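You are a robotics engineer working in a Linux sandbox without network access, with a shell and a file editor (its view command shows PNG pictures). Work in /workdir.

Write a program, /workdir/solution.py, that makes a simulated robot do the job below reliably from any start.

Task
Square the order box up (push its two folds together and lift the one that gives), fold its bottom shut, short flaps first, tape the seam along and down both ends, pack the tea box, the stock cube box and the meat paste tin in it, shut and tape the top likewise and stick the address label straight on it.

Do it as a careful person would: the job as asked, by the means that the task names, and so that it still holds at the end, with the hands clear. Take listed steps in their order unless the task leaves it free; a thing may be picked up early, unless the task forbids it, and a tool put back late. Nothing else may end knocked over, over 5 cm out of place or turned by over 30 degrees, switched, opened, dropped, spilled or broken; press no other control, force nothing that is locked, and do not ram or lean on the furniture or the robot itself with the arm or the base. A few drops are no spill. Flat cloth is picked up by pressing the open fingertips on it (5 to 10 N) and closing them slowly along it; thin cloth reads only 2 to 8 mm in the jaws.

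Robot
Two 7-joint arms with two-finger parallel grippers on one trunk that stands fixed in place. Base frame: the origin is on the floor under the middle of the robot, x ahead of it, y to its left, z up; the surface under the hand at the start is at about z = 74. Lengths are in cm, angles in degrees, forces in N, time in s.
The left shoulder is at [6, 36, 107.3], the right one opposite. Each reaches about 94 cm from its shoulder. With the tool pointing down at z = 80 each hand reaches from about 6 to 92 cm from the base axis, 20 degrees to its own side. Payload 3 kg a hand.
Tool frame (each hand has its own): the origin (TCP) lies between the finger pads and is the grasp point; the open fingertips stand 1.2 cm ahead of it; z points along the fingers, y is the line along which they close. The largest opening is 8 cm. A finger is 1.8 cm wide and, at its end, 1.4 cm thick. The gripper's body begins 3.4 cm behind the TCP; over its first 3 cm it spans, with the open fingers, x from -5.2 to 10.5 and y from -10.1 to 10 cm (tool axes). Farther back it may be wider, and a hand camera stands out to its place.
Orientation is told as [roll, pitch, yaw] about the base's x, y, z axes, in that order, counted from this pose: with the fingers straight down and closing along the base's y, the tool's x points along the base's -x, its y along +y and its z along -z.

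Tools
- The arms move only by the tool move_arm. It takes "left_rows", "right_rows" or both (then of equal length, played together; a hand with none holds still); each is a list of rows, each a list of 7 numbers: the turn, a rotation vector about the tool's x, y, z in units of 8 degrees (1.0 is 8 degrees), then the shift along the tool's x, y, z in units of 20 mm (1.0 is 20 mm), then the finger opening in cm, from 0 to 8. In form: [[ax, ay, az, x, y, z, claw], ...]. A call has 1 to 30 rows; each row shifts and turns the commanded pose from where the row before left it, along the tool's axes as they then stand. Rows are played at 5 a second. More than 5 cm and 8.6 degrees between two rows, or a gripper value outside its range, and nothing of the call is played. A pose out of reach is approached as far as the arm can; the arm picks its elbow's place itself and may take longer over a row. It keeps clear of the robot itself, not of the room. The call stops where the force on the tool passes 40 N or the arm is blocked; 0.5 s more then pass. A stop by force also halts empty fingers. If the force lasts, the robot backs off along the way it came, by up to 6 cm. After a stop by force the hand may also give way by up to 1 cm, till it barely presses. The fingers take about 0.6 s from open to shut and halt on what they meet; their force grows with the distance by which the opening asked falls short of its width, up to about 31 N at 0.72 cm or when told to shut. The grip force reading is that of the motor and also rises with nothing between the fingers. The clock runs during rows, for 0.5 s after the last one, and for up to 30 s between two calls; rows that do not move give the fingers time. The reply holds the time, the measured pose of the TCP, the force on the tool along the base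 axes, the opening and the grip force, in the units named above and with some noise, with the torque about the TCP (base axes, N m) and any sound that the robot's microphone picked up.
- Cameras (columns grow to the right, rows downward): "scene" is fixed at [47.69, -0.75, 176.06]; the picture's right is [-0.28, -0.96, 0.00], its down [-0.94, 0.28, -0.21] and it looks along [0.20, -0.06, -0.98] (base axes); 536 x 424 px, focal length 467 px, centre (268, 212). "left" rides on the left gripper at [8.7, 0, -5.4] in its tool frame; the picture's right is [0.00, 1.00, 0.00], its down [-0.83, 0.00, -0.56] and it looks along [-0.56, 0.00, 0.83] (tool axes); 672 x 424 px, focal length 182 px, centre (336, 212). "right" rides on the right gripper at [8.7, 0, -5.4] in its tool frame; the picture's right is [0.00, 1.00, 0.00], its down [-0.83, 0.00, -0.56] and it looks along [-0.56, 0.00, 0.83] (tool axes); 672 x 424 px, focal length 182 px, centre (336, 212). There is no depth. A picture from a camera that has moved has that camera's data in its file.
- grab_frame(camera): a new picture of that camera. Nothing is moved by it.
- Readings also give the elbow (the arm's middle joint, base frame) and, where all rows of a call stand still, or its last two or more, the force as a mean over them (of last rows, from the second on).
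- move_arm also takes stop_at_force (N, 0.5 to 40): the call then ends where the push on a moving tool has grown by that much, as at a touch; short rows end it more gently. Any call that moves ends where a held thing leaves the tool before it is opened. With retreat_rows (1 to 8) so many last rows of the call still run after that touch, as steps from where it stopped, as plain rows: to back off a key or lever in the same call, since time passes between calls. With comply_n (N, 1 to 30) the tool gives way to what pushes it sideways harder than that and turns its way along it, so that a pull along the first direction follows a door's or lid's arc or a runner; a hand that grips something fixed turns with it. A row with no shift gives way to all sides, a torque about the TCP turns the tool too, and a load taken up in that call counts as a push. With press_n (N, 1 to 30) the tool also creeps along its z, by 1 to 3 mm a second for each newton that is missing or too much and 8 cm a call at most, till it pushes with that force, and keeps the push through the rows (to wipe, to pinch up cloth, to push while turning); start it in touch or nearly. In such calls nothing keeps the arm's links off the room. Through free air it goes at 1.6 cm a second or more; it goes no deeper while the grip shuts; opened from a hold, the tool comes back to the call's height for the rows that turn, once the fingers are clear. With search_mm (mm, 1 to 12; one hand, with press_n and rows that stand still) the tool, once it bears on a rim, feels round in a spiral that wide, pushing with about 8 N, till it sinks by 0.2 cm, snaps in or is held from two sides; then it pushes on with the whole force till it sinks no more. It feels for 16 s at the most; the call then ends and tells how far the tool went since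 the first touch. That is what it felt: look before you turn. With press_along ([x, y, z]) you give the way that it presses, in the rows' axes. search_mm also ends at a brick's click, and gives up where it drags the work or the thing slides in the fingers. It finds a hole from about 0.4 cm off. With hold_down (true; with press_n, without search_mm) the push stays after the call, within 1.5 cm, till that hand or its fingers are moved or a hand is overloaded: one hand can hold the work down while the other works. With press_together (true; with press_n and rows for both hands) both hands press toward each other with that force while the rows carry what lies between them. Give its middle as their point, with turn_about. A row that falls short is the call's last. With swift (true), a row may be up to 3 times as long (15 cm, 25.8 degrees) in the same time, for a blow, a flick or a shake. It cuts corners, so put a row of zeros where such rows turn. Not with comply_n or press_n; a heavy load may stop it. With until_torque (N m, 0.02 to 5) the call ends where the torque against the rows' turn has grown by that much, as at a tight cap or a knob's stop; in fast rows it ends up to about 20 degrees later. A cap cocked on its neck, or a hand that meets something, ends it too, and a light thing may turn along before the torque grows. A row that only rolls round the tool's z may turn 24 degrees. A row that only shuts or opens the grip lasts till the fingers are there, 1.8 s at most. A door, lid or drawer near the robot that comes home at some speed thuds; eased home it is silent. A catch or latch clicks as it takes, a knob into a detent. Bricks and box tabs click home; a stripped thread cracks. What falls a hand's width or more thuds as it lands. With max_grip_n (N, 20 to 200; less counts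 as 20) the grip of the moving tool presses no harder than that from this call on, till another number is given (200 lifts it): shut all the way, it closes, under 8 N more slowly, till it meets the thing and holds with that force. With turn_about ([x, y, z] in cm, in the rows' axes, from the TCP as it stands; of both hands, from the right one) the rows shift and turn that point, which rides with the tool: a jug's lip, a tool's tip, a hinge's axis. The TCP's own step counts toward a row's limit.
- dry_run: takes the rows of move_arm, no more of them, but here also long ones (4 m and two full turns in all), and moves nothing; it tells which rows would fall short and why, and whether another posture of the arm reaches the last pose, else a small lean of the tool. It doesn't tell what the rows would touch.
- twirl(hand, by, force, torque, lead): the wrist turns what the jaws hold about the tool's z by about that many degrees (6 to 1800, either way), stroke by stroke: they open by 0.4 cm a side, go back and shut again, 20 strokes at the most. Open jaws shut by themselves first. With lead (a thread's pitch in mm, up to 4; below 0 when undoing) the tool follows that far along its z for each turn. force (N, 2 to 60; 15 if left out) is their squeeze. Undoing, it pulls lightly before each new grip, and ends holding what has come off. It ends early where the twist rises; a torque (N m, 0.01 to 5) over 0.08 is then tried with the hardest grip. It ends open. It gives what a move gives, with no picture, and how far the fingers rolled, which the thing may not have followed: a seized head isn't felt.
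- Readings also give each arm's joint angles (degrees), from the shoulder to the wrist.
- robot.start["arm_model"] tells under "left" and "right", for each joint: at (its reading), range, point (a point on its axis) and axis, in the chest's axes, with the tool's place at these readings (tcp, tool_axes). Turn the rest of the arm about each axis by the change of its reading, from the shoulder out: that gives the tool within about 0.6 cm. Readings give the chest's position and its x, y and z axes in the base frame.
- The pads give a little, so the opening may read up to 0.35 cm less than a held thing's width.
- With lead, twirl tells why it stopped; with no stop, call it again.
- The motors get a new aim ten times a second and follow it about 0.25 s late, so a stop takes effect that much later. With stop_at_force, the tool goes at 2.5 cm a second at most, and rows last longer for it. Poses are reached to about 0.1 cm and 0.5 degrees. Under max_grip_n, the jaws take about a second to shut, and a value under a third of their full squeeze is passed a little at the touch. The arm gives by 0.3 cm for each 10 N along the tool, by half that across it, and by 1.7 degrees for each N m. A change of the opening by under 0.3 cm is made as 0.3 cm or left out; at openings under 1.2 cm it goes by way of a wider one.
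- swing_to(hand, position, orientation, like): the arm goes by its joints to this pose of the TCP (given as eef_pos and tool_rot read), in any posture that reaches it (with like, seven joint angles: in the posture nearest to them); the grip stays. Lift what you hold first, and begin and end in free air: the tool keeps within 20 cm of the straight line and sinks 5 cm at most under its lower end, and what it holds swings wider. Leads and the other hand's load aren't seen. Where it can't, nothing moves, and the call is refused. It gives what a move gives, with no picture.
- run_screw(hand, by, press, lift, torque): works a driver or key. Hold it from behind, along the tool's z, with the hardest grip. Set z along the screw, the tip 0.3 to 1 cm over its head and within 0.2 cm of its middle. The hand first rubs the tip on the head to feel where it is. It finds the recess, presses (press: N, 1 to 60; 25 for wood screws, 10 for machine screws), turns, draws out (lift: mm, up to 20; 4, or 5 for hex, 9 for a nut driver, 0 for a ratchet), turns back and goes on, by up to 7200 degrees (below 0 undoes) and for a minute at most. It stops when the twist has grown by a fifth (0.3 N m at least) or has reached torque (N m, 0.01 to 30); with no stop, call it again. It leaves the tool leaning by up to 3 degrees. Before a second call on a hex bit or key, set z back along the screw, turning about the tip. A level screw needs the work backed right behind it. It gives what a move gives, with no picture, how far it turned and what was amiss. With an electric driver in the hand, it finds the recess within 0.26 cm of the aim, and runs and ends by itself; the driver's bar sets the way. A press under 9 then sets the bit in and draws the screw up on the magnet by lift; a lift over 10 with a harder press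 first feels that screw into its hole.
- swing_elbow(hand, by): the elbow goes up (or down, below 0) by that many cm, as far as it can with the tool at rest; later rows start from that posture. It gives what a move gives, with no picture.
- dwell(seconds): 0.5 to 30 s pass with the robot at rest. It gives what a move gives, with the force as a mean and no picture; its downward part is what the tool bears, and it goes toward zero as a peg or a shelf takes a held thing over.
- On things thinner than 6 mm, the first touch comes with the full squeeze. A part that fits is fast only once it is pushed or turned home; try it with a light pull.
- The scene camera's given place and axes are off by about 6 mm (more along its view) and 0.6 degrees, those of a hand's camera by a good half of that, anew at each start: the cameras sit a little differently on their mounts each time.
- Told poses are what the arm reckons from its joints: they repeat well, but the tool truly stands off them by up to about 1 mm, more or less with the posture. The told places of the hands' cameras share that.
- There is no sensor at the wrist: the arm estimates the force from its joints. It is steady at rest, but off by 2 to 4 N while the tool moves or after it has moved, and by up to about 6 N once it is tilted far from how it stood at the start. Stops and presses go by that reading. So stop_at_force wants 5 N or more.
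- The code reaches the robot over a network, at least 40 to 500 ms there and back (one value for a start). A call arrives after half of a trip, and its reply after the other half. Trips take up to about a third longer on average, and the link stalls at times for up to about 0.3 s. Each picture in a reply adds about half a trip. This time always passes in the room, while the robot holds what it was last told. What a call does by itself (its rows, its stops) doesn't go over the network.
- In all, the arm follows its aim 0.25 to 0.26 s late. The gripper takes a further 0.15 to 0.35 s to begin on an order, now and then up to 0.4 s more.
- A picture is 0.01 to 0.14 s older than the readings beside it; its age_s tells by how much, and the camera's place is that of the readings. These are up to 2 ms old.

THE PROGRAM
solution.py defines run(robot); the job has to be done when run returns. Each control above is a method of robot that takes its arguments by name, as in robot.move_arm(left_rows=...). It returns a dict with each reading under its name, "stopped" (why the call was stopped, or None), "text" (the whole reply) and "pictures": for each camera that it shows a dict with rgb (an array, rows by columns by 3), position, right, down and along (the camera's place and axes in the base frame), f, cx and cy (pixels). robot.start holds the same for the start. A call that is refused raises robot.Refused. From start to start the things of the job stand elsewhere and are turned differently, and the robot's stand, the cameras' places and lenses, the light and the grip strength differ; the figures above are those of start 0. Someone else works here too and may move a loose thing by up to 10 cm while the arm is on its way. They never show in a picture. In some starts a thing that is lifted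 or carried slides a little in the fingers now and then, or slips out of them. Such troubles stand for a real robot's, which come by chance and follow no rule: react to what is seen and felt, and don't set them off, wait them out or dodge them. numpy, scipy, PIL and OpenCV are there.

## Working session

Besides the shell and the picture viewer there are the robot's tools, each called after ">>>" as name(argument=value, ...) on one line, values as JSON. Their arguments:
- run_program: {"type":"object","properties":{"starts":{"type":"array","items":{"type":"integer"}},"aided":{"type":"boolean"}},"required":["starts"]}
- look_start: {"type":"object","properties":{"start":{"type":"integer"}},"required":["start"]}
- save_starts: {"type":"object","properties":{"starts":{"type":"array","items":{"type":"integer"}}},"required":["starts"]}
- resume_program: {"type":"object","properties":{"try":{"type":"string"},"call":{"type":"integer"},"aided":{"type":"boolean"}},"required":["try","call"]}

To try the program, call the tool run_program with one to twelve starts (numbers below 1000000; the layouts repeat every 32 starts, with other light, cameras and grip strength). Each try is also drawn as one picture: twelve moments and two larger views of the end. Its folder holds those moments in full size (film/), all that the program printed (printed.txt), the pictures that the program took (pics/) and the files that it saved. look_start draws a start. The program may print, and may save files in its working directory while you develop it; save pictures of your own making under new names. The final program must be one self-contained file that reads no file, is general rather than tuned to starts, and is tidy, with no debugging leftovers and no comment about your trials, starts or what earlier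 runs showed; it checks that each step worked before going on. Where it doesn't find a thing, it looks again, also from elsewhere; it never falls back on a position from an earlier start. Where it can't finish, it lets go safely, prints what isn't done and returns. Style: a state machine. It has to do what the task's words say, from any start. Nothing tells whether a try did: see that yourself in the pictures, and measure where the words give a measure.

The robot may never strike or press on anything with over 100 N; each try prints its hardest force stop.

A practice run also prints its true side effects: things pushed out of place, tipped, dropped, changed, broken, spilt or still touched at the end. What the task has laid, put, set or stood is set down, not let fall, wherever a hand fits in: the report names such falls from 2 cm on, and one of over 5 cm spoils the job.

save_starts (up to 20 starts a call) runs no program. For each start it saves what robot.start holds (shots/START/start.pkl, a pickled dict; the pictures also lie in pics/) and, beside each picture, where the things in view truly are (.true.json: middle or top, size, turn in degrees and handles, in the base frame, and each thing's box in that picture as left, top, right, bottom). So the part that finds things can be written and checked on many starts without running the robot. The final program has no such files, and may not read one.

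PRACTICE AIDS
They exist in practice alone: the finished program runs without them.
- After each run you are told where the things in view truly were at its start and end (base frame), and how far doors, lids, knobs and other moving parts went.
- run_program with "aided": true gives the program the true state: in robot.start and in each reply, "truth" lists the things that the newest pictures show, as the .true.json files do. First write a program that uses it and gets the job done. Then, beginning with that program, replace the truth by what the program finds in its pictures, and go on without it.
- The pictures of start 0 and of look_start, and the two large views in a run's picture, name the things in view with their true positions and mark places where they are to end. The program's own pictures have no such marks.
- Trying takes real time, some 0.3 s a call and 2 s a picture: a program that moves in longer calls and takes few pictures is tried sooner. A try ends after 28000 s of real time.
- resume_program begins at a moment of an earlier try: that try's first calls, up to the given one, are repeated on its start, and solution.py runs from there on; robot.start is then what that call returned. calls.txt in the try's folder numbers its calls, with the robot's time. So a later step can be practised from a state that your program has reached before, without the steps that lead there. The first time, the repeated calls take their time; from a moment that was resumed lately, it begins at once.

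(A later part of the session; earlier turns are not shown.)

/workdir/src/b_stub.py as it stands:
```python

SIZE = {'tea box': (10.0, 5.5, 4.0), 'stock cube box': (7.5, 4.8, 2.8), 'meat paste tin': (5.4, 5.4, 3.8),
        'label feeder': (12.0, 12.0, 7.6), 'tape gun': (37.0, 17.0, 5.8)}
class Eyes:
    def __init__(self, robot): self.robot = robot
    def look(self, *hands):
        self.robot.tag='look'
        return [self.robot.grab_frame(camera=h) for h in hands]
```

```bash
cd /workdir; cat src/d_dev.py; cat mk.py; cat lg.sh; cat ed.py
```

```text
# ================= development harness =================
import pickle, json, base64, traceback, sys
def astuple(s): return (s.x,s.y,s.yaw)+((1,) if s.fallen else ())
LOG=open('log.txt','w')
def log(*a): print(*a,file=LOG,flush=True)
def r1(v,n=1): return str(np.round(np.asarray(v,float),n).tolist()).replace(', ',',')
class Spy:
    def __init__(s,r,n=0):
        s.r=r; s.start=r.start; s.Refused=r.Refused; s.n=n; s.truth={}; s.npic=0; s.last=None; s.shots=[]; s.note(r.start); s.clock=r.start.get('clock',0); s.tag=''; s.held=s.start['left_wrist_force'][2]>10
    def note(s,o):
        for x in o.get('truth') or []: s.truth[x['name']]=x
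    def __getattr__(s,k):
        f=getattr(s.r,k)
        def g(**kw):
            s.n+=1; o=f(**kw); s.note(o)
            if 'left_eef_pos' in o: s.last={a:b for a,b in o.items() if a.endswith(('eef_pos','tool_rot','width'))}
            s.clock=o.get('clock',s.clock)
            if k=='move_arm':
                t=f"{s.n} t{s.clock:.0f}"
                for h in SIDE:
                    if h+'_rows' in kw: t+=f" {h[0]}{r1(np.array(o[h+'_eef_pos'])-[0,0,74])} F{np.round(o[h+'_wrist_force']).astype(int).tolist()} w{o[h+'_width']:.2f}{' g%.0f'%o[h+'_grasp_force'] if o[h+'_grasp_force']>8 else ''}{r1(o[h+'_tool_rot']) if JOINTS else ''}".replace(', ',',')+(f" q{np.round(o[h+'_joint angles']).astype(int).tolist()}".replace(', ',',') if JOINTS or o['stopped'] and 'changed by' not in o['stopped'] else '')
                if 'left_rows' not in kw and s.held: t+=f" L{np.round(o['left_wrist_force']).astype(int).tolist()}".replace(', ',',')
                if 'left_rows' in kw: s.held=o['left_wrist_force'][2]>10
                ex=[l for l in o['text'].split('\n') if not l.startswith(('left','right','chest','clock','stop'))]
                st=o['stopped'] or ''
                log(t,'TOUCH' if 'changed by as much' in st else st[:200],' | '.join(ex)[:200])
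            elif k=='grab_frame':
                p=o['pictures'][kw['camera']]; s.npic+=1
                s.shots.append(dict(n=s.n,cam=kw['camera'],tag=s.tag,truth=o.get('truth'),known=dict(s.truth),last=s.last,**{a:np.array(p[a]) for a in ('position','right','down','along','f','cx','cy')}))
                pickle.dump(s.shots,open('shots.pkl','wb'))
            elif k in('swing_to','swing_elbow'): log(s.n,'swing',kw['hand'],np.round(o[kw['hand']+'_joint angles']).astype(int).tolist())
            elif k=='dry_run': log(s.n,'dry',o['text'][:150])
            return o
        return g
    def state(s):
        o=''
        for n,t in sorted(s.truth.items()):
            if 'now' in t and abs(t['now'])>1.5 and n not in('order box back wall','order box right wall'): o+=''.join(w[0] for w in n.split()[2:])+f"{t['now']:.0f} "
        t=s.truth.get('order box')
        return o+str(t and (t['centre'],t['yaw'],t['tilt']))
def true_box(T,shape,near):
    t=T['order box']; c=np.array(t['centre'])
    if shape=='flat':
        a=t['yaw']+90; return Spot(*(c-8.5*heading(a+90))[:2],a)
    if shape=='lying':
        a=t['yaw']+90; return Spot(*(c-8.85*cosd(T['order box left wall']['now'])*heading(a+90))[:2],a)
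    l,r,k=[np.array(T[f'order box {n} wall']['centre']) for n in ('left','right','back')]
    a=near.yaw+wrap(bearing(l-r)-near.yaw,180)
    return Spot(*((l+r)/2)[:2],a)
def true_thing(T,name):
    if name=='tape gun':
        t=T['red tape gun']; return Spot(*(np.array(t['handles'][0])+6.1*heading(t['yaw']))[:2],t['yaw'])
    if name=='label':
        t=T['address label']; return Spot(*t['centre'][:2],t['yaw']+90)
    t=T[name]; return Spot(*t['centre'][:2],t['yaw'])
# truth checks
SPY=None; SUP=[]
def _err(v,t,per=360):
    d=v.centre-t.centre; return r1([d@t.along,d@t.across,wrap(v.yaw-t.yaw,per)])
_locate=locate
def locate(*a,**k):
    o=_locate(*a,**k); SUP.append(r1(o[1],2)); return o
def _sup():
    o=''.join(SUP); SUP.clear(); return o
def _tag(views,t):
    for s in SPY.shots[-len(views):]: s['tag']=s['tag'] or t
    pickle.dump(SPY.shots,open('shots.pkl','wb'))
_see_box,_see_thing,_see_label,_see_tape=see_box,see_thing,see_label,see_tape
THINGS=[]
def see_box(views,shapes,yaw,deck):
    if THINGS: log('   things',' '.join(THINGS)); THINGS.clear()
    o=_see_box(views,shapes,yaw,deck); _tag(views,f'box:{shapes[0]}:{int(deck<15)}'); e=''
    try: e='err'+_err(o[1],true_box(SPY.truth,o[0],o[1]),180)+' '+SPY.state()
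    except Exception: pass
    log(f'   BOX p{SPY.npic-len(views)}',shapes[0],'->',o and (o[0]+r1(astuple(o[1]))),_sup(),e); return o
def see_thing(views,name,near=None,sure=0.68,anyhow=False):
    o=_see_thing(views,name,near,sure,anyhow); e=''
    try: e='err'+_err(o,true_thing(SPY.truth,name),1 if 'tin' in name else 180)
    except Exception: pass
    if near and sure==0.68 and sys._getframe(1).f_code.co_name=='see': THINGS.append(f"{name.split()[0]}{_sup()}{e if o else '-'}"+(f' MOVED {o.distance(near):.1f}' if o and o.distance(near)>1.5 else '')); return o
    _tag(views,'thing:'+name)
    t=SPY.truth.get({'tape gun':'red tape gun'}.get(name,name))
    log(f'   THING p{SPY.npic-len(views)}',name,o and r1(astuple(o)),_sup(),e,t and (t['centre'],t['yaw'],t['tilt'])); return o
def see_label(views,near,height):
    o=_see_label(views,near,height); e=''; _tag(views,'label')
    try: e='err'+_err(o,true_thing(SPY.truth,'label'),180)
    except Exception: pass
    t=SPY.truth.get('address label')
    log(f'   LABEL p{SPY.npic-len(views)}',o and r1(astuple(o)),_sup(),e,t and (t['centre'],t['yaw'],t['tilt'])); return o
def see_tape(views,box,deck):
    o=_see_tape(views,box,deck); _tag(views,'tape'); log(f'   TAPE p{SPY.npic-len(views)}',o); return o or TRUE
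_see_in_box=see_in_box
def see_in_box(view,name,box):
    o=_see_in_box(view,name,box); _tag([view],'inbox'); t=SPY.truth.get(name); e=''
    if t: d=np.array(t['centre'])-box.centre; e=f"{r1([d@box.along,d@box.across,d[2]])} yaw {wrap(t['yaw']-box.yaw,180):.0f} tilt {t['tilt']}"
    log(f'   INBOX p{SPY.npic-1}',name,o,e); return o
_see_gun_slip=see_gun_slip
def see_gun_slip(views,pose):
    o=_see_gun_slip(views,pose); _tag(views,'slip'); t=SPY.truth.get('red tape gun'); e=''
    if t:
        c,h=[(np.array(q)-pose[0])@pose[1] for q in (t['centre'],t['handles'][0])]; d=unit((h-c)*(1,0,1)); e=f"true {r1(h*(1,0,1)-6.1*d)} {np.degrees(np.arctan2(-d[2],d[0])):.1f}"
    log(f'   SLIP p{SPY.npic-1}',o and (r1(o[0]),round(np.degrees(np.arctan2(o[1][0,2],o[1][0,0])),1)),_sup(),e); return o
def in_hand(job,hand,name,tag):
    spy=job.arms.robot
    if not spy.truth or not TRUE: return
    job.cameras.look(hand); _tag([0],'held:'+tag); t=spy.truth.get(name); p,R=job.arms.pose(hand)
    if t: log(f'   HELD p{spy.npic-1}',tag,r1((np.array(t['centre'])-p)@R),[r1((np.array(h)-p)@R) for h in t.get('handles',[])],t['yaw'],t['tilt'])
_move=Arms.move
def move(s,path,*a,**k):
    ok=_move(s,path,*a,**k)
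    if not ok and not s.reading['stopped']:
        for h in path[-1]:
            miss=np.linalg.norm(s.pose(h)[0]-path[-1][h][0])
            if miss>1:
                t=s.robot.r.dry_run(**{h+'_rows':s.rows(h,[path[-1][h]])})['text']; s.robot.n+=1
                log(f'   SHORT {h} by {miss:.1f} q',np.round(s.reading[h+'_joint angles']).astype(int).tolist(),'elbow',r1(s.reading[h+'_elbow'],0),t[:300].replace('\n',' | '))
    return ok
Arms.move=move
class DevJob(Job):
    def step(s,state):
        spy=s.arms.robot
        d={k:v for k,v in s.__dict__.items() if k not in('arms','cameras')}
        e=dict(errors=s.cameras.errors)
        blob=plain(dict(state=state,job=d,eyes=e,claw=s.arms.claw,aim=s.arms.aim,reading={k:v for k,v in s.arms.reading.items() if k not in('pictures','truth','arm_model')},truth=spy.truth,n=spy.n))
        pickle.dump(blob,open(f'state_{spy.n}.pkl','wb'))
        log(f'== {state} call {spy.n} t{spy.clock:.0f}')
        if state in STOP and s.started: raise SystemExit
        s.started=True
        try: return super().step(state)
        except Setback as e:
            log('SETBACK',e)
            if HALT: print('SETBACK',state,e); raise SystemExit
            raise
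    def hold_edge(s):
        in_hand(s,'right','red tape gun','gun mid'); super().hold_edge()
    def run_tape(s):
        super().run_tape(); in_hand(s,'right','red tape gun','gun done')
    def stow(s,name,entry,goal):
        in_hand(s,STOWAGE[name].hand,name,name); super().stow(name,entry,goal)
    def calibrate(s):
        o=super().calibrate(); pickle.dump(s.cameras.errors,open('errors.pkl','wb')); log('   CAL',s.table_edge,[r1(e,2) for e in s.cameras.errors.values()]); return o
def plain(x):
    if isinstance(x,Spot): return ('Spot',x.x,x.y,x.yaw,x.fallen)
    if isinstance(x,dict): return {k:plain(v) for k,v in x.items()}
    return x
def unplain(x):
    if isinstance(x,tuple) and len(x) in(4,5) and isinstance(x[0],str) and x[0]=='Spot': return Spot(*x[1:])
    if isinstance(x,dict): return {k:unplain(v) for k,v in x.items()}
    return x
def run(robot):
    B=unplain(pickle.loads(base64.b64decode(RESUME))) if RESUME else None
    if B: B["job"]["bumps"]=Counter(B["job"].get("bumps",{}))
    if B: B["job"]["visits"]=Counter(B["job"].get("visits",{})); B['state']={'label':'take_label'}.get(B['state'],B['state'])
    if B: B["job"]["strips"]=Counter(B["job"].get("strips",{}))
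    if B and B["job"].get("blank"): B["job"].setdefault("table_edge",B["job"]["blank"].x-19)
    if B: B["job"].setdefault("handled",{'tape gun'} if B["job"]["gun_home"] else set())
    spy=Spy(robot,B['n'] if B else 0)
    if B: spy.start=B['reading']; spy.truth={**B['truth'],**spy.truth}
    job=DevJob(spy)
    globals()['SPY']=spy
    if B:
        job.__dict__.update(B['job']); job.cameras.__dict__.update(B['eyes']); job.arms.claw=B['claw']; job.arms.aim=B['aim']
    job.started=False
    try:
        if 'experiment' in globals(): experiment(job,spy)
        else: job.run(*([B['state']] if B else []))
    except SystemExit: pass
    except Exception: print(traceback.format_exc()[-900:])
    log('END',spy.state())
import sys,argparse,base64,glob,os
p=argparse.ArgumentParser(); p.add_argument('-r',nargs=2); p.add_argument('--stop',default=''); p.add_argument('--final',action='store_true'); p.add_argument('--see',action='store_true'); p.add_argument('--go',action='store_true'); p.add_argument('-j',action='store_true'); p.add_argument('-e')
a=p.parse_args(); S='/workdir/src/'
vis='b_vision.py' if os.path.exists(S+'b_vision.py') else 'b_stub.py'
s=''.join(open(S+f).read() for f in ('a_base.py',vis,'c_job.py'))
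if not a.final:
    R=''
    if a.r:
        d="/workdir/runs/"+a.r[0]; R=base64.b64encode(open(f'{d}/state_{a.r[1]}.pkl','rb').read()).decode(); print(d,a.r[1])
    s+=f"\nRESUME={R!r}; STOP={a.stop.split(',')!r}; TRUE={not a.see}; HALT={not a.go}; JOINTS={a.j}\n"+open(S+'d_dev.py').read()
    if a.e: s+=open(a.e).read()
open('/workdir/solution.py','w').write(s); compile(s,'solution.py','exec')
#!/bin/bash
# lg.sh run [awk-start-regex] [n] [width]
awk "/${2:-^}/{p=1} p" runs/$1/log.txt | sed -E 's/ q\[[^]]*\]//g; s/(w[0-9.]+( g[0-9]+)?)\[[^]]*\]/\1/g; s/; the commanded pose is now the measured one//; s/\(the readings are from after the stop\)//; s/ [a-z]{2,3}[0-9]+//g' | cut -c1-${4:-170} | head -${3:-40}
class F:
    def __init__(s,n): s.p='/workdir/src/'+{'a':'a_base','b':'b_vision','c':'c_job','d':'d_dev'}[n]+'.py'; s.s=open(s.p).read()
    def rep(s,a,b):
        assert s.s.count(a)==1,(s.s.count(a),a); s.s=s.s.replace(a,b); open(s.p,'w').write(s.s)
    def span(s,a,b,new):
        assert s.s.count(a)==1,(s.s.count(a),a); i=s.s.index(a); j=s.s.index(b,i); s.s=s.s[:i]+new+s.s[j:]; open(s.p,'w').write(s.s)
A,B,C,D=map(F,'abcd')
```

View /workdir/runs/107_start204/film.png

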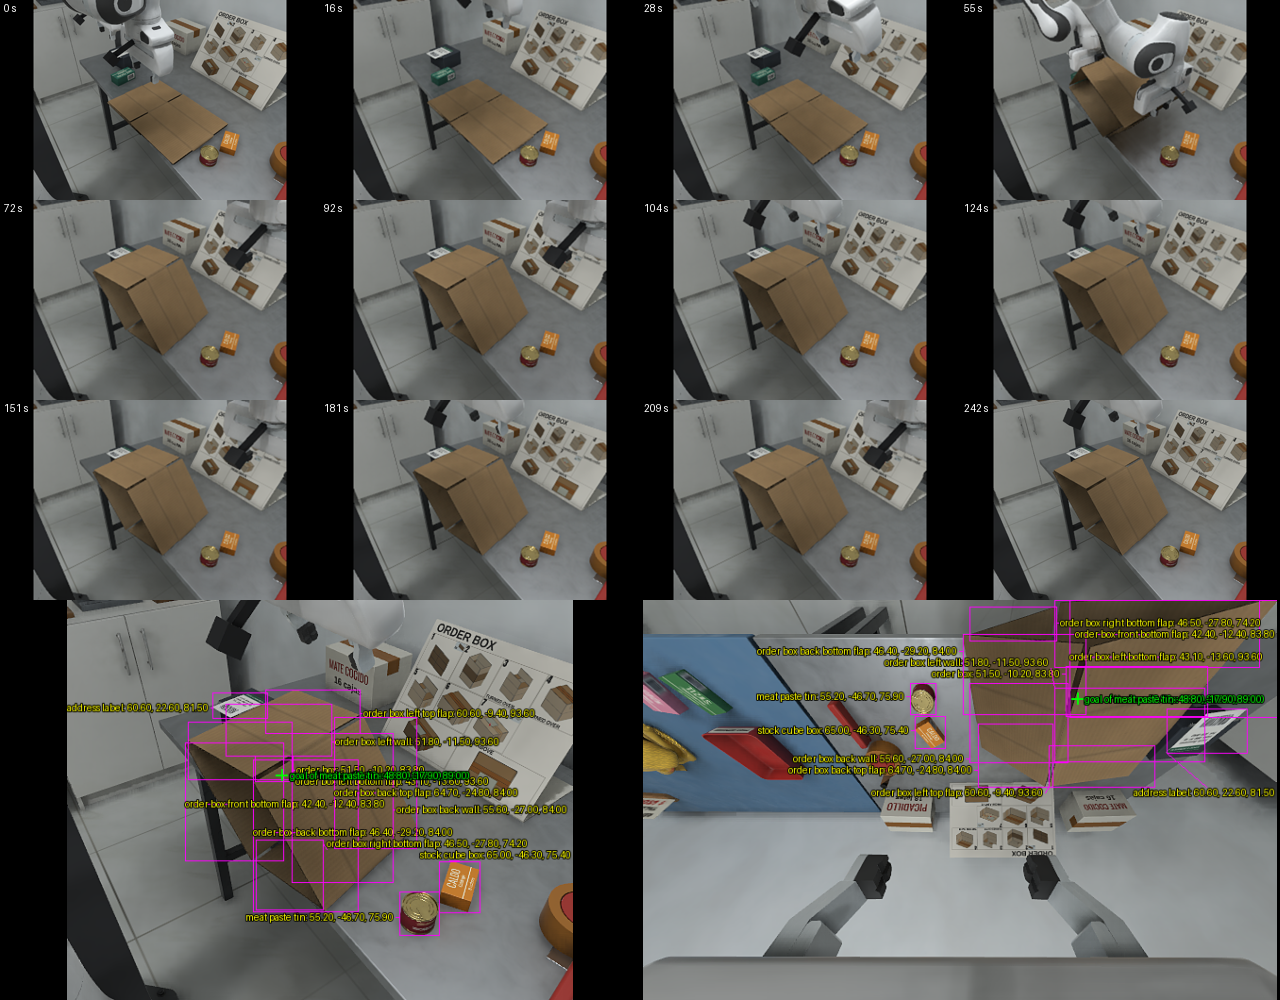

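```bash
cd /workdir; sed -n 40,82p runs/107_start204/calls.txt | tr '\n' ';'; echo; grep -l "blank jammed" runs/*/log.txt runs/*/printed.txt; for d in runs/*; do n=${d##*start}; n=${n%%_*}; if [ $((n % 32)) -eq 12 ] 2>/dev/null; then echo $d; fi; done
```

```text
40 38.2 s move_arm;41 38.3 s grab_frame;42 38.6 s grab_frame;43 40.2 s move_arm;44 44.1 s move_arm;45 48.2 s move_arm;46 54.8 s move_arm;47 59.7 s move_arm;48 61.1 s move_arm;49 62.5 s move_arm;50 64.0 s move_arm;51 67.0 s move_arm;52 67.1 s grab_frame;53 67.3 s grab_frame;54 71.8 s move_arm;55 71.9 s grab_frame;56 72.1 s grab_frame;57 77.5 s move_arm;58 77.7 s grab_frame;59 77.9 s grab_frame;60 82.6 s move_arm;61 84.3 s move_arm;62 85.2 s move_arm;63 86.2 s move_arm;64 86.3 s grab_frame;65 86.5 s grab_frame;66 91.5 s move_arm;67 91.7 s grab_frame;68 91.8 s grab_frame;69 97.2 s move_arm;70 97.3 s grab_frame;71 97.5 s grab_frame;72 102.2 s move_arm;73 104.1 s move_arm;74 104.9 s move_arm;75 105.9 s move_arm;76 106.0 s grab_frame;77 106.2 s grab_frame;78 111.2 s move_arm;79 111.3 s grab_frame;80 111.5 s grab_frame;81 117.1 s move_arm;82 117.2 s grab_frame;
runs/067_start16/log.txt
runs/067_start16/printed.txt
runs/107_start204/printed.txt
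runs/075_start44
runs/091_start76
runs/103_start140
runs/107_start204
```

```bash
cd /workdir; for r in 075_start44 091_start76 103_start140; do echo $r; ./lg.sh $r "== square" 16 200; done; python mk.py --see -j --stop stand_on_end
```

```text
075_start44
== square call 36 t28
37 t30 l[49.0,1.4,39.0] F[-1,-1,-2] w8.01 r[49.0,-42.5,39.0] F[2,-1,1] w8.01  
   things tea[1.0,1.0]err[-0.1,-0.0,0.8] stock[0.89,0.9]err[0.1,0.1,0.1] meat[1.0,1.0]err[0.0,0.2,-0.0] tape[0.95,0.98]err[0.2,0.1,0.7] label[0.77,0.42]err[0.2,0.2,-89.9]
   BOX p24 flat -> flat[56.5,-20.5,4.6] [0.81,0.99][0.15,0.36] err[-0.0,0.2,-0.4] ([55.8, -12.3, 74.2], -85.0, 0)
40 t35 l[55.0,-1.1,10.6] F[1,0,0] w4.00 r[58.1,-39.7,11.0] F[2,1,0] w4.00  
   BOX p26 flat -> flat[56.6,-20.8,4.7] [0.57,0.61] err[0.1,-0.0,-0.3] ([55.8, -12.3, 74.2], -85.0, 0)
43 t37 l[54.9,-1.2,6.5] F[1,2,-1] w4.00 r[58.1,-39.9,6.9] F[1,0,0] w4.00  
44 t41 l[54.7,1.7,1.6] F[1,0,-1] w4.00 r[58.2,-42.7,2.0] F[0,1,0] w4.00  
45 t45 l[54.9,0.7,1.6] F[-2,20,5] w4.00 r[58.2,-41.7,3.6] F[3,-18,-1] w4.00  
46 t51 l[55.1,-3.2,12.0] F[0,6,-1] w4.00 r[57.9,-37.7,14.3] F[2,-8,3] w4.00  
47 t56 l[55.7,-10.0,17.7] F[0,5,1] w4.00 r[57.3,-30.3,18.4] F[-1,-4,1] w4.00  
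48 t61 l[55.4,-7.0,1.5] F[1,4,2] w4.00 r[57.9,-37.7,18.4] F[-1,-2,8] w4.00  
49 t64 l[55.1,-2.7,4.5] F[1,0,-2] w4.00 r[58.2,-41.1,21.1] F[1,2,-2] w4.00  
50 t65 l[55.0,-2.7,18.5] F[3,1,-2] w4.00 r[58.5,-44.0,23.1] F[0,-1,-2] w4.00  
51 t66 l[55.0,-2.8,26.0] F[1,0,0] w4.00 r[58.4,-44.0,26.0] F[1,-2,-3] w4.00  
== stand_on_end call 51 t66
091_start76
== square call 36 t31
37 t33 l[49.0,1.5,39.0] F[0,0,-1] w8.00 r[49.0,-42.5,39.0] F[1,1,-2] w8.00  
   things tea[1.0,1.0]err[-0.2,-0.1,0.6] stock[0.85,0.9]err[0.1,0.1,-0.6] meat[1.0,1.0]err[0.1,0.1,-0.0] tape[0.98,0.98]err[0.3,-0.1,0.2] label[0.82,0.51]err[0.1,0.4,-89.8]
   BOX p24 flat -> flat[56.6,-20.5,4.5] [0.72,0.96][0.41,0.27] err[0.1,0.3,-0.5] ([55.8, -12.3, 74.2], -85.0, 0)
40 t39 l[55.1,-1.1,16.6] F[0,-1,-2] w4.00 r[58.0,-39.9,16.9] F[1,-2,0] w4.00  
   BOX p26 flat -> flat[56.6,-20.6,4.7] [0.33,0.8] err[0.1,0.2,-0.3] ([55.8, -12.3, 74.2], -85.0, 0)
43 t41 l[55.0,-1.2,6.5] F[0,-2,-1] w4.00 r[58.2,-39.7,7.0] F[0,-1,-1] w4.00  
44 t45 l[54.8,1.6,1.5] F[1,-1,0] w4.00 r[58.4,-42.6,2.0] F[-1,0,1] w4.00  
45 t49 l[55.0,0.8,1.5] F[-3,21,4] w4.00 r[58.4,-41.7,3.5] F[1,-24,1] w4.00  
46 t56 l[55.2,-3.0,11.4] F[-1,4,0] w4.00 r[58.1,-37.9,14.4] F[0,-10,5] w4.00  
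47 t60 l[55.8,-9.9,17.8] F[-3,9,6] w4.00 r[57.4,-30.2,18.4] F[1,-3,4] w4.00  
48 t65 l[55.6,-7.0,1.4] F[0,4,2] w4.00 r[58.0,-37.6,18.4] F[-3,-4,9] w4.00  
49 t69 l[55.2,-2.7,4.5] F[0,1,-1] w4.00 r[58.2,-41.0,21.0] F[-1,1,-1] w4.00  
50 t70 l[55.2,-2.6,18.5] F[1,0,-2] w4.00 r[58.5,-44.0,23.0] F[0,1,0] w4.00  
51 t71 l[55.2,-2.7,26.0] F[0,-1,0] w4.00 r[58.5,-43.9,26.1] F[1,-2,-2] w4.00  
== stand_on_end call 51 t71
103_start140
== square call 36 t29
37 t31 l[49.0,1.6,39.0] F[1,0,-1] w7.99 r[49.0,-42.4,39.0] F[2,-1,2] w7.99  
   things tea[1.0,0.77]err[-0.1,-0.1,0.3] stock[0.86,0.9]err[0.1,0.2,-0.7] meat[1.0,1.0]err[-0.1,0.1,-0.0] tape[0.98,0.98]err[0.0,0.1,0.2] label[0.85,0.53]err[0.1,0.3,-89.8]
   BOX p24 flat -> flat[56.5,-20.4,4.4] [0.72,0.94][0.15,0.35] err[-0.0,0.4,-0.6] ([55.8, -12.3, 74.2], -85.0, 0)
40 t37 l[55.0,-1.0,16.5] F[-1,0,1] w4.00 r[58.0,-39.7,17.0] F[2,0,1] w4.00  
   BOX p26 flat -> flat[56.5,-20.7,4.5] [0.4,0.8] err[-0.0,0.1,-0.5] ([55.8, -12.3, 74.2], -85.0, 0)
43 t39 l[55.0,-1.1,6.5] F[0,0,1] w4.00 r[57.9,-39.7,7.0] F[2,0,1] w4.00  
44 t42 l[54.8,1.7,1.5] F[0,-2,3] w4.00 r[58.2,-42.6,2.0] F[2,0,2] w4.00  
45 t46 l[55.0,0.8,1.6] F[-3,22,6] w4.00 r[58.0,-41.7,3.6] F[2,-21,1] w4.00  
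46 t53 l[55.2,-3.0,11.5] F[-1,6,0] w4.02 r[57.8,-37.7,14.5] F[2,-9,6] w4.00  
47 t58 l[55.7,-9.9,17.8] F[1,5,6] w4.02 r[57.2,-30.2,18.4] F[-1,-2,4] w4.02  
48 t63 l[55.4,-6.9,1.4] F[0,2,3] w4.00 r[57.8,-37.6,18.4] F[-1,-2,12] w4.00  
49 t66 l[55.1,-2.7,4.5] F[0,-1,0] w4.00 r[58.1,-41.0,21.1] F[0,1,-1] w4.00  
50 t68 l[55.2,-2.6,18.5] F[-1,0,1] w4.00 r[58.3,-43.9,23.1] F[0,0,1] w4.00  
51 t70 l[55.2,-2.6,25.9] F[0,0,0] w4.00 r[58.3,-43.9,26.0] F[2,1,0] w4.00  
== stand_on_end call 51 t70
```

>>> run_program(starts=[204], aided=true)

```text
start 204: the program ran to its end; ended at 67 s after 51 calls; force stops 0; side effects: none; picture: runs/108_start204/film.png
truly, at the start (base frame, cm): tea box middle [55.0, 9.8, 76.0], turned -171.0 degrees; order box inside top [51.3, -12.7, 82.8], turned -85.0 degrees; stock cube box middle [65.0, -46.3, 75.4], turned 30.0 degrees; meat paste tin middle [55.2, -46.4, 75.9], turned -17.0 degrees; address label middle [60.6, 22.6, 81.5], turned -80.0 degrees; order box back bottom flap middle [47.8, -30.0, 75.2], turned to 0.0 degrees (shut 90.0, open 0.0); order box right bottom flap middle [48.5, -33.5, 74.5], turned to -0.0 degrees (shut 90.0, open 0.0); order box back wall middle [57.2, -29.2, 75.2], turned to 178.0 degrees (shut 90.0, open 0.0); order box left bottom flap middle [46.5, -9.5, 74.9], turned to 0.0 degrees (shut 90.0, open 0.0); order box right wall middle [57.5, -32.8, 74.5], turned to 2.0 degrees (shut 90.0, open 0.0); order box left wall middle [55.5, -8.8, 74.9], turned to 2.0 degrees (shut 90.0, open 0.0); order box front bottom flap middle [46.4, -13.1, 74.2], turned to 0.0 degrees (shut 90.0, open 0.0); label feeder middle [63.2, 23.1, 77.7], turned -80.0 degrees; order box left top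 flap middle [64.5, -8.1, 74.9], turned to 0.0 degrees (shut 90.0, open 0.0); order box back top flap middle [66.5, -28.5, 75.2], turned to 0.0 degrees (shut 90.0, open 0.0); order box right top flap middle [66.4, -32.0, 74.5], turned to -0.0 degrees (shut 90.0, open 0.0)
truly, at the end (base frame, cm): order box middle [56.7, -22.7, 74.2], turned -85.0 degrees; tea box middle [55.0, 9.8, 76.0], turned -171.0 degrees; order box inside top [52.3, -23.1, 82.8], turned -85.0 degrees; stock cube box middle [65.0, -46.3, 75.4], turned 30.0 degrees; meat paste tin middle [55.2, -46.7, 75.9], turned -17.0 degrees; address label middle [60.6, 22.6, 81.5], turned -80.0 degrees; order box back wall middle [57.4, -30.4, 89.7], turned to 117.2 degrees (shut 90.0, open 0.0); order box right wall middle [58.1, -38.7, 81.9], turned to 62.8 degrees (shut 90.0, open 0.0); order box back bottom flap middle [48.0, -31.2, 89.7], turned to 0.0 degrees (shut 90.0, open 0.0); order box back top flap middle [66.7, -29.6, 89.7], turned to 0.0 degrees (shut 90.0, open 0.0); order box right bottom flap middle [49.1, -39.4, 81.8], turned to -0.0 degrees (shut 90.0, open 0.0); order box right top flap middle [67.0, -37.9, 81.8], turned to -0.0 degrees (shut 90.0, open 0.0); order box left wall middle [56.0, -14.4, 82.0], turned to 62.8 degrees (shut 90.0, open 0.0); order box left bottom flap middle [47.1, -15.2, 82.0], turned to 0.0 degrees (shut 90.0, open 0.0); order box left top flap middle [65.0, -13.7, 82.0], turned to 0.0 degrees (shut 90.0, open 0.0); red tape gun middle [70.1, -64.0, 76.9], turned 10.0 degrees
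truly, parts that move: order box back bottom flap turns from 90 (shut) to 0 (open) degrees: 0 at the start, 0 to 0 on the way, 0 at the end; order box right bottom flap turns from 90 (shut) to 0 (open) degrees: -0 at the start, -0 to -0 on the way, -0 at the end; order box back wall turns from 90 (shut) to 0 (open) degrees: 178 at the start, 47.8 to 178 on the way, 117.2 at the end; order box left bottom flap turns from 90 (shut) to 0 (open) degrees: 0 at the start, 0 to 0 on the way, 0 at the end; order box right wall turns from 90 (shut) to 0 (open) degrees: 2 at the start, 2 to 132.2 on the way, 62.8 at the end; order box left wall turns from 90 (shut) to 0 (open) degrees: 2 at the start, 2 to 132.2 on the way, 62.8 at the end; order box front bottom flap turns from 90 (shut) to 0 (open) degrees: 0 at the start, 0 to 0.1 on the way, 0.1 at the end; order box left top flap turns from 90 (shut) to 0 (open) degrees: 0 at the start, 0 to 0 on the way, 0 at the end
```

```bash
cd /workdir; cat runs/108_start204/log.txt | sed -n '/== square/,$p' | cut -c1-330; ls runs/107_start204/film
```

```text
== square call 36 t28
37 t30 l[49.0,1.3,38.9] F[-1,1,0] w8.00[0.2,-20.1,-0.2] q[7,-11,33,125,-10,49,46] r[49.0,-42.6,39.0] F[-4,-1,-2] w8.00[-0.4,-20.0,0.3] q[-21,-33,10,148,13,46,-19]  
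   things tea[1.0,1.0]err[-0.0,-0.0,0.6] stock[0.83,0.89]err[-0.1,0.0,0.0] meat[1.0,1.0]err[-0.1,-0.0,0.0] tape[0.98,0.98]err[0.0,-0.1,0.3] label[0.79,0.51]err[0.2,0.2,-89.7]
   BOX p24 flat -> flat[56.4,-20.6,4.5] [0.81,0.99][0.4,0.39] err[-0.2,0.2,-0.5] lw2 ([55.8, -12.3, 74.2], -85.0, 0)
40 t35 l[54.8,-1.3,16.6] F[-1,1,1] w4.00[0.1,-0.1,-85.3] q[11,26,27,112,-16,45,-37] r[57.9,-39.8,17.0] F[-2,-2,2] w4.00[-0.1,-0.1,94.1] q[-6,10,2,133,0,37,-98]  
   BOX p26 flat -> flat[56.5,-21.0,4.9] [0.77,0.71] err[-0.1,-0.2,-0.1] lw2 ([55.8, -12.3, 74.2], -85.0, 0)
43 t37 l[54.9,-1.3,6.5] F[0,2,0] w4.00[0.1,-0.2,-85.3] q[15,37,22,112,-23,36,-33] r[58.0,-39.9,6.9] F[-1,-1,2] w4.00[0.0,-0.2,94.5] q[-6,23,2,133,-1,24,-98]  
44 t41 l[54.6,1.6,1.6] F[0,2,0] w4.00[0.1,-0.2,-85.2] q[15,41,19,114,-26,29,-33] r[58.2,-42.8,1.9] F[-3,-1,-1] w4.00[-0.1,-0.2,94.5] q[-9,31,2,130,-2,19,-101]  
45 t45 l[54.8,0.6,1.5] F[-2,20,4] w4.00[-0.2,0.7,-85.6] q[16,42,19,112,-26,31,-32] r[58.1,-41.8,3.5] F[0,-21,-3] w4.00[-0.1,0.3,94.2] q[-8,28,1,131,-2,20,-99]  
46 t52 l[55.1,-3.2,11.4] F[-3,6,-2] w4.00[-0.2,-6.4,-85.6] q[10,33,28,113,-18,35,-37] r[57.8,-38.1,14.2] F[-3,-8,4] w4.00[-0.1,-0.1,94.4] q[-7,13,4,134,-2,34,-96]  
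47 t56 l[55.6,-10.1,17.7] F[-2,6,5] w4.00[0.1,-44.2,-85.6] q[-15,46,58,119,0,7,-62] r[57.1,-30.5,18.4] F[-1,-4,2] w4.00[0.0,-0.1,94.5] q[-2,7,8,134,-1,39,-87]  
48 t61 l[55.4,-7.1,1.4] F[0,1,4] w4.00[0.1,-10.8,-85.5] q[23,46,17,106,-11,22,-42] r[57.8,-37.9,18.4] F[-2,-2,7] w4.00[-0.1,-0.3,94.8] q[-7,8,4,133,0,39,-97]  
49 t64 l[55.0,-2.9,4.5] F[0,2,-1] w4.00[0.0,0.0,-85.3] q[28,39,11,109,-12,33,-39] r[58.0,-41.2,20.9] F[0,-1,-1] w4.00[-0.1,-0.3,94.7] q[-9,5,3,131,0,43,-100]  
50 t66 l[55.0,-2.8,18.4] F[1,3,-1] w4.00[0.0,0.0,-85.3] q[24,24,15,110,-8,48,-42] r[58.2,-44.2,23.0] F[-2,-1,0] w4.00[-0.1,-0.3,94.7] q[-11,4,2,129,0,46,-104]  
51 t67 l[55.0,-2.8,26.1] F[1,1,-2] w4.00[0.0,0.0,-85.3] q[24,18,16,106,-6,57,-43] r[58.3,-44.1,26.0] F[-1,-3,0] w4.00[0.0,-0.3,94.7] q[-11,2,2,128,0,51,-104]  
== stand_on_end call 51 t67
END lw63 ([56.7, -22.7, 74.2], -85.0, 0)
00_0s.png
01_16s.png
02_28s.png
03_55s.png
04_72s.png
05_92s.png
06_104s.png
07_124s.png
08_151s.png
09_181s.png
10_209s.png
11_242s.png
```

View /workdir/runs/107_start204/film/03_55s.png

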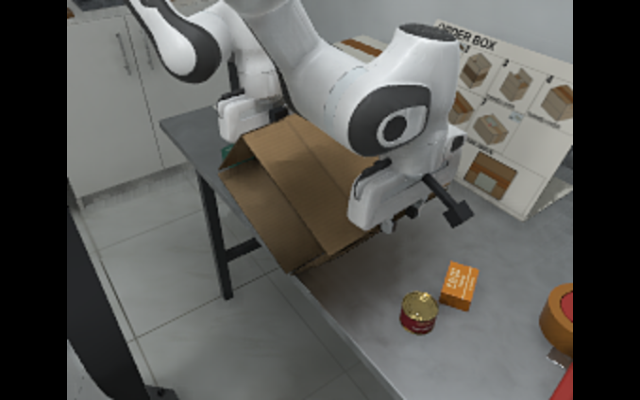

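```bash
cd /workdir; cat > solution.py <<'E'
def run(robot):
    print(robot.start['text']); print(robot.start['stopped'])
    for k,v in robot.start.items():
        if k not in('text','pictures','truth','arm_model'): print(k,v)
    for t in robot.start.get('truth') or []:
        if 'wall' in t['name'] or t['name']=='order box': print(t)
    for h in('left','right'): print([j['range'] for j in robot.start['arm_model'][h]['joints']] if 'arm_model' in robot.start and 'joints' in robot.start['arm_model'][h] else '')
E
```

```text
(no output)
```

>>> resume_program(try="107_start204", call=47, aided=true)

```text
start 204: the program ran to its end; ended at 60 s after 0 calls; force stops 1, the hardest at 40 N; side effects: order box right is still touched; order box back is still touched; order box left is still touched; picture: runs/109_start204/film.png
truly, at the start (base frame, cm): tea box middle [55.0, 9.8, 76.0], turned -171.0 degrees; order box inside top [51.3, -12.7, 82.8], turned -85.0 degrees; stock cube box middle [65.0, -46.3, 75.4], turned 30.0 degrees; meat paste tin middle [55.2, -46.4, 75.9], turned -17.0 degrees; address label middle [60.6, 22.6, 81.5], turned -80.0 degrees; order box back bottom flap middle [47.8, -30.0, 75.2], turned to 0.0 degrees (shut 90.0, open 0.0); order box right bottom flap middle [48.5, -33.5, 74.5], turned to -0.0 degrees (shut 90.0, open 0.0); order box back wall middle [57.2, -29.2, 75.2], turned to 178.0 degrees (shut 90.0, open 0.0); order box left bottom flap middle [46.5, -9.5, 74.9], turned to 0.0 degrees (shut 90.0, open 0.0); order box right wall middle [57.5, -32.8, 74.5], turned to 2.0 degrees (shut 90.0, open 0.0); order box left wall middle [55.5, -8.8, 74.9], turned to 2.0 degrees (shut 90.0, open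 0.0); order box front bottom flap middle [46.4, -13.1, 74.2], turned to 0.0 degrees (shut 90.0, open 0.0); label feeder middle [63.2, 23.1, 77.7], turned -80.0 degrees; order box left top flap middle [64.5, -8.1, 74.9], turned to 0.0 degrees (shut 90.0, open 0.0); order box back top flap middle [66.5, -28.5, 75.2], turned to 0.0 degrees (shut 90.0, open 0.0); order box right top flap middle [66.4, -32.0, 74.5], turned to -0.0 degrees (shut 90.0, open 0.0)
truly, at the end (base frame, cm): order box middle [56.4, -19.3, 82.7], turned -86.0 degrees; tea box middle [55.0, 9.8, 76.0], turned -171.0 degrees; order box inside top [52.4, -25.8, 88.8], turned -86.0 degrees; stock cube box middle [65.0, -46.3, 75.4], turned 30.0 degrees; meat paste tin middle [55.2, -46.7, 75.9], turned -17.0 degrees; address label middle [60.6, 22.6, 81.5], turned -80.0 degrees; order box left wall middle [55.9, -11.9, 99.9], turned to 129.3 degrees (shut 90.0, open 0.0); order box right wall middle [57.1, -28.9, 82.7], turned to 129.3 degrees (shut 90.0, open 0.0); order box back wall middle [56.6, -21.5, 99.9], turned to 50.7 degrees (shut 90.0, open 0.0); order box left bottom flap middle [46.9, -12.5, 99.9], turned to -0.0 degrees (shut 90.0, open 0.0); order box left top flap middle [64.9, -11.2, 99.9], turned to -0.0 degrees (shut 90.0, open 0.0); order box right bottom flap middle [48.2, -29.6, 82.7], turned to -0.0 degrees (shut 90.0, open 0.0); order box right top flap middle [66.1, -28.3, 82.7], turned to -0.0 degrees (shut 90.0, open 0.0); order box back bottom flap middle [47.2, -22.2, 99.9], turned to -0.0 degrees (shut 90.0, open 0.0); order box back top flap middle [66.0, -20.8, 99.9], turned to -0.0 degrees (shut 90.0, open 0.0); order box front bottom flap middle [47.1, -20.0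, 82.7], turned to 0.0 degrees (shut 90.0, open 0.0)
truly, parts that move: order box back bottom flap turns from 90 (shut) to 0 (open) degrees: 0 at the start, 0 to 0 on the way, -0 at the end; order box right bottom flap turns from 90 (shut) to 0 (open) degrees: -0 at the start, -0 to -0 on the way, -0 at the end; order box back wall turns from 90 (shut) to 0 (open) degrees: 178 at the start, 50.6 to 178 on the way, 50.7 at the end; order box left bottom flap turns from 90 (shut) to 0 (open) degrees: 0 at the start, 0 to 0 on the way, -0 at the end; order box right wall turns from 90 (shut) to 0 (open) degrees: 2 at the start, 2 to 129.4 on the way, 129.3 at the end; order box left wall turns from 90 (shut) to 0 (open) degrees: 2 at the start, 2 to 129.4 on the way, 129.3 at the end; order box front bottom flap turns from 90 (shut) to 0 (open) degrees: 0 at the start, 0 to 0 on the way, 0 at the end; order box left top flap turns from 90 (shut) to 0 (open) degrees: 0 at the start, 0 to 0 on the way, -0 at the end
0, 0.0, 94.3]
right_wrist_force: [-2.5, -2.5, 1.2]
right_torque: [-0.08, -0.35, -0.04]
right_width: 4.0
right_grasp_force: 0.1
right_joint angles: [-2.8, 7.1, 8.5, 134.0, -1.7, 39.0, -87.3]
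right_elbow: [18.1, -35.4, 137.61]
left joints allow a turn about the tool's z of: [190.0, -220.0]
right joints allow a turn about the tool's z of: [210.0, -120.0]
chest position: [0.01, 0.01, 107.31]
chest axes: [[1.0, 0.0, 0.0], [0.0, 1.0, 0.0], [0.0, 0.0, 1.0]]
stops so far: 1, the hardest at 40 N
stopped in row 21 (left hand): the force on the tool passed its limit at 40 N (the readings are from after the stop); the commanded pose is now the measured one
stopped in row 21 (left hand): the force on the tool passed its limit at 40 N (the readings are from after the stop); the commanded pose is now the measured one
stopped stopped in row 21 (left hand): the force on the tool passed its limit at 40 N (the readings are from after the stop); the commanded pose is now the measured one
clock 59.7
left_eef_pos [55.55, -9.57, 91.72]
left_tool_rot [-0.1, -41.2, -85.8]
left_wrist_force [-0.2, 1.0, -4.0]
left_torque [-0.24, -0.12, -0.19]
left_width 4.0
left_grasp_force 0.1
left_joint angles [-13.7, 43.5, 56.0, 118.7, 0.2, 9.8, -60.0]
left_elbow [32.0, 35.31, 127.11]
right_eef_pos [57.16, -30.83, 92.3]
right_tool_rot [0.0, 0.0, 94.3]
right_wrist_force [-2.5, -2.5, 1.2]
right_torque [-0.08, -0.35, -0.04]
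right_width 4.0
right_grasp_force 0.1
right_joint angles [-2.8, 7.1, 8.5, 134.0, -1.7, 39.0, -87.3]
right_elbow [18.1, -35.4, 137.61]
left joints allow a turn about the tool's z of [190.0, -220.0]
right joints allow a turn about the tool's z of [210.0, -120.0]
chest position [0.01, 0.01, 107.31]
chest axes [[1.0, 0.0, 0.0], [0.0, 1.0, 0.0], [0.0, 0.0, 1.0]]
stops so far 1, the hardest at 40 N
stopped in row 21 (left hand) the force on the tool passed its limit at 40 N (the readings are from after the stop); the commanded pose is now the measured one
{'name': 'order box left wall', 'centre': [55.9, -11.9, 100.0], 'moves': 'turns', 'axis': [-1.0, -0.07, 0.0], 'pivot': [56.0, -13.1, 108.4], 'now': 129.4, 'shut_open': [90.0, 0.0]}
{'name': 'order box right wall', 'centre': [57.1, -28.9, 82.7], 'moves': 'turns', 'axis': [-1.0, -0.07, 0.0], 'pivot': [57.1, -27.8, 74.2], 'now': 129.4, 'shut_open': [90.0, 0.0]}
{'name': 'order box back wall', 'centre': [56.6, -21.5, 99.9], 'moves': 'turns', 'axis': [-1.0, -0.07, 0.0], 'pivot': [57.2, -29.7, 91.1], 'now': 50.6, 'shut_open': [90.0, 0.0]}
```

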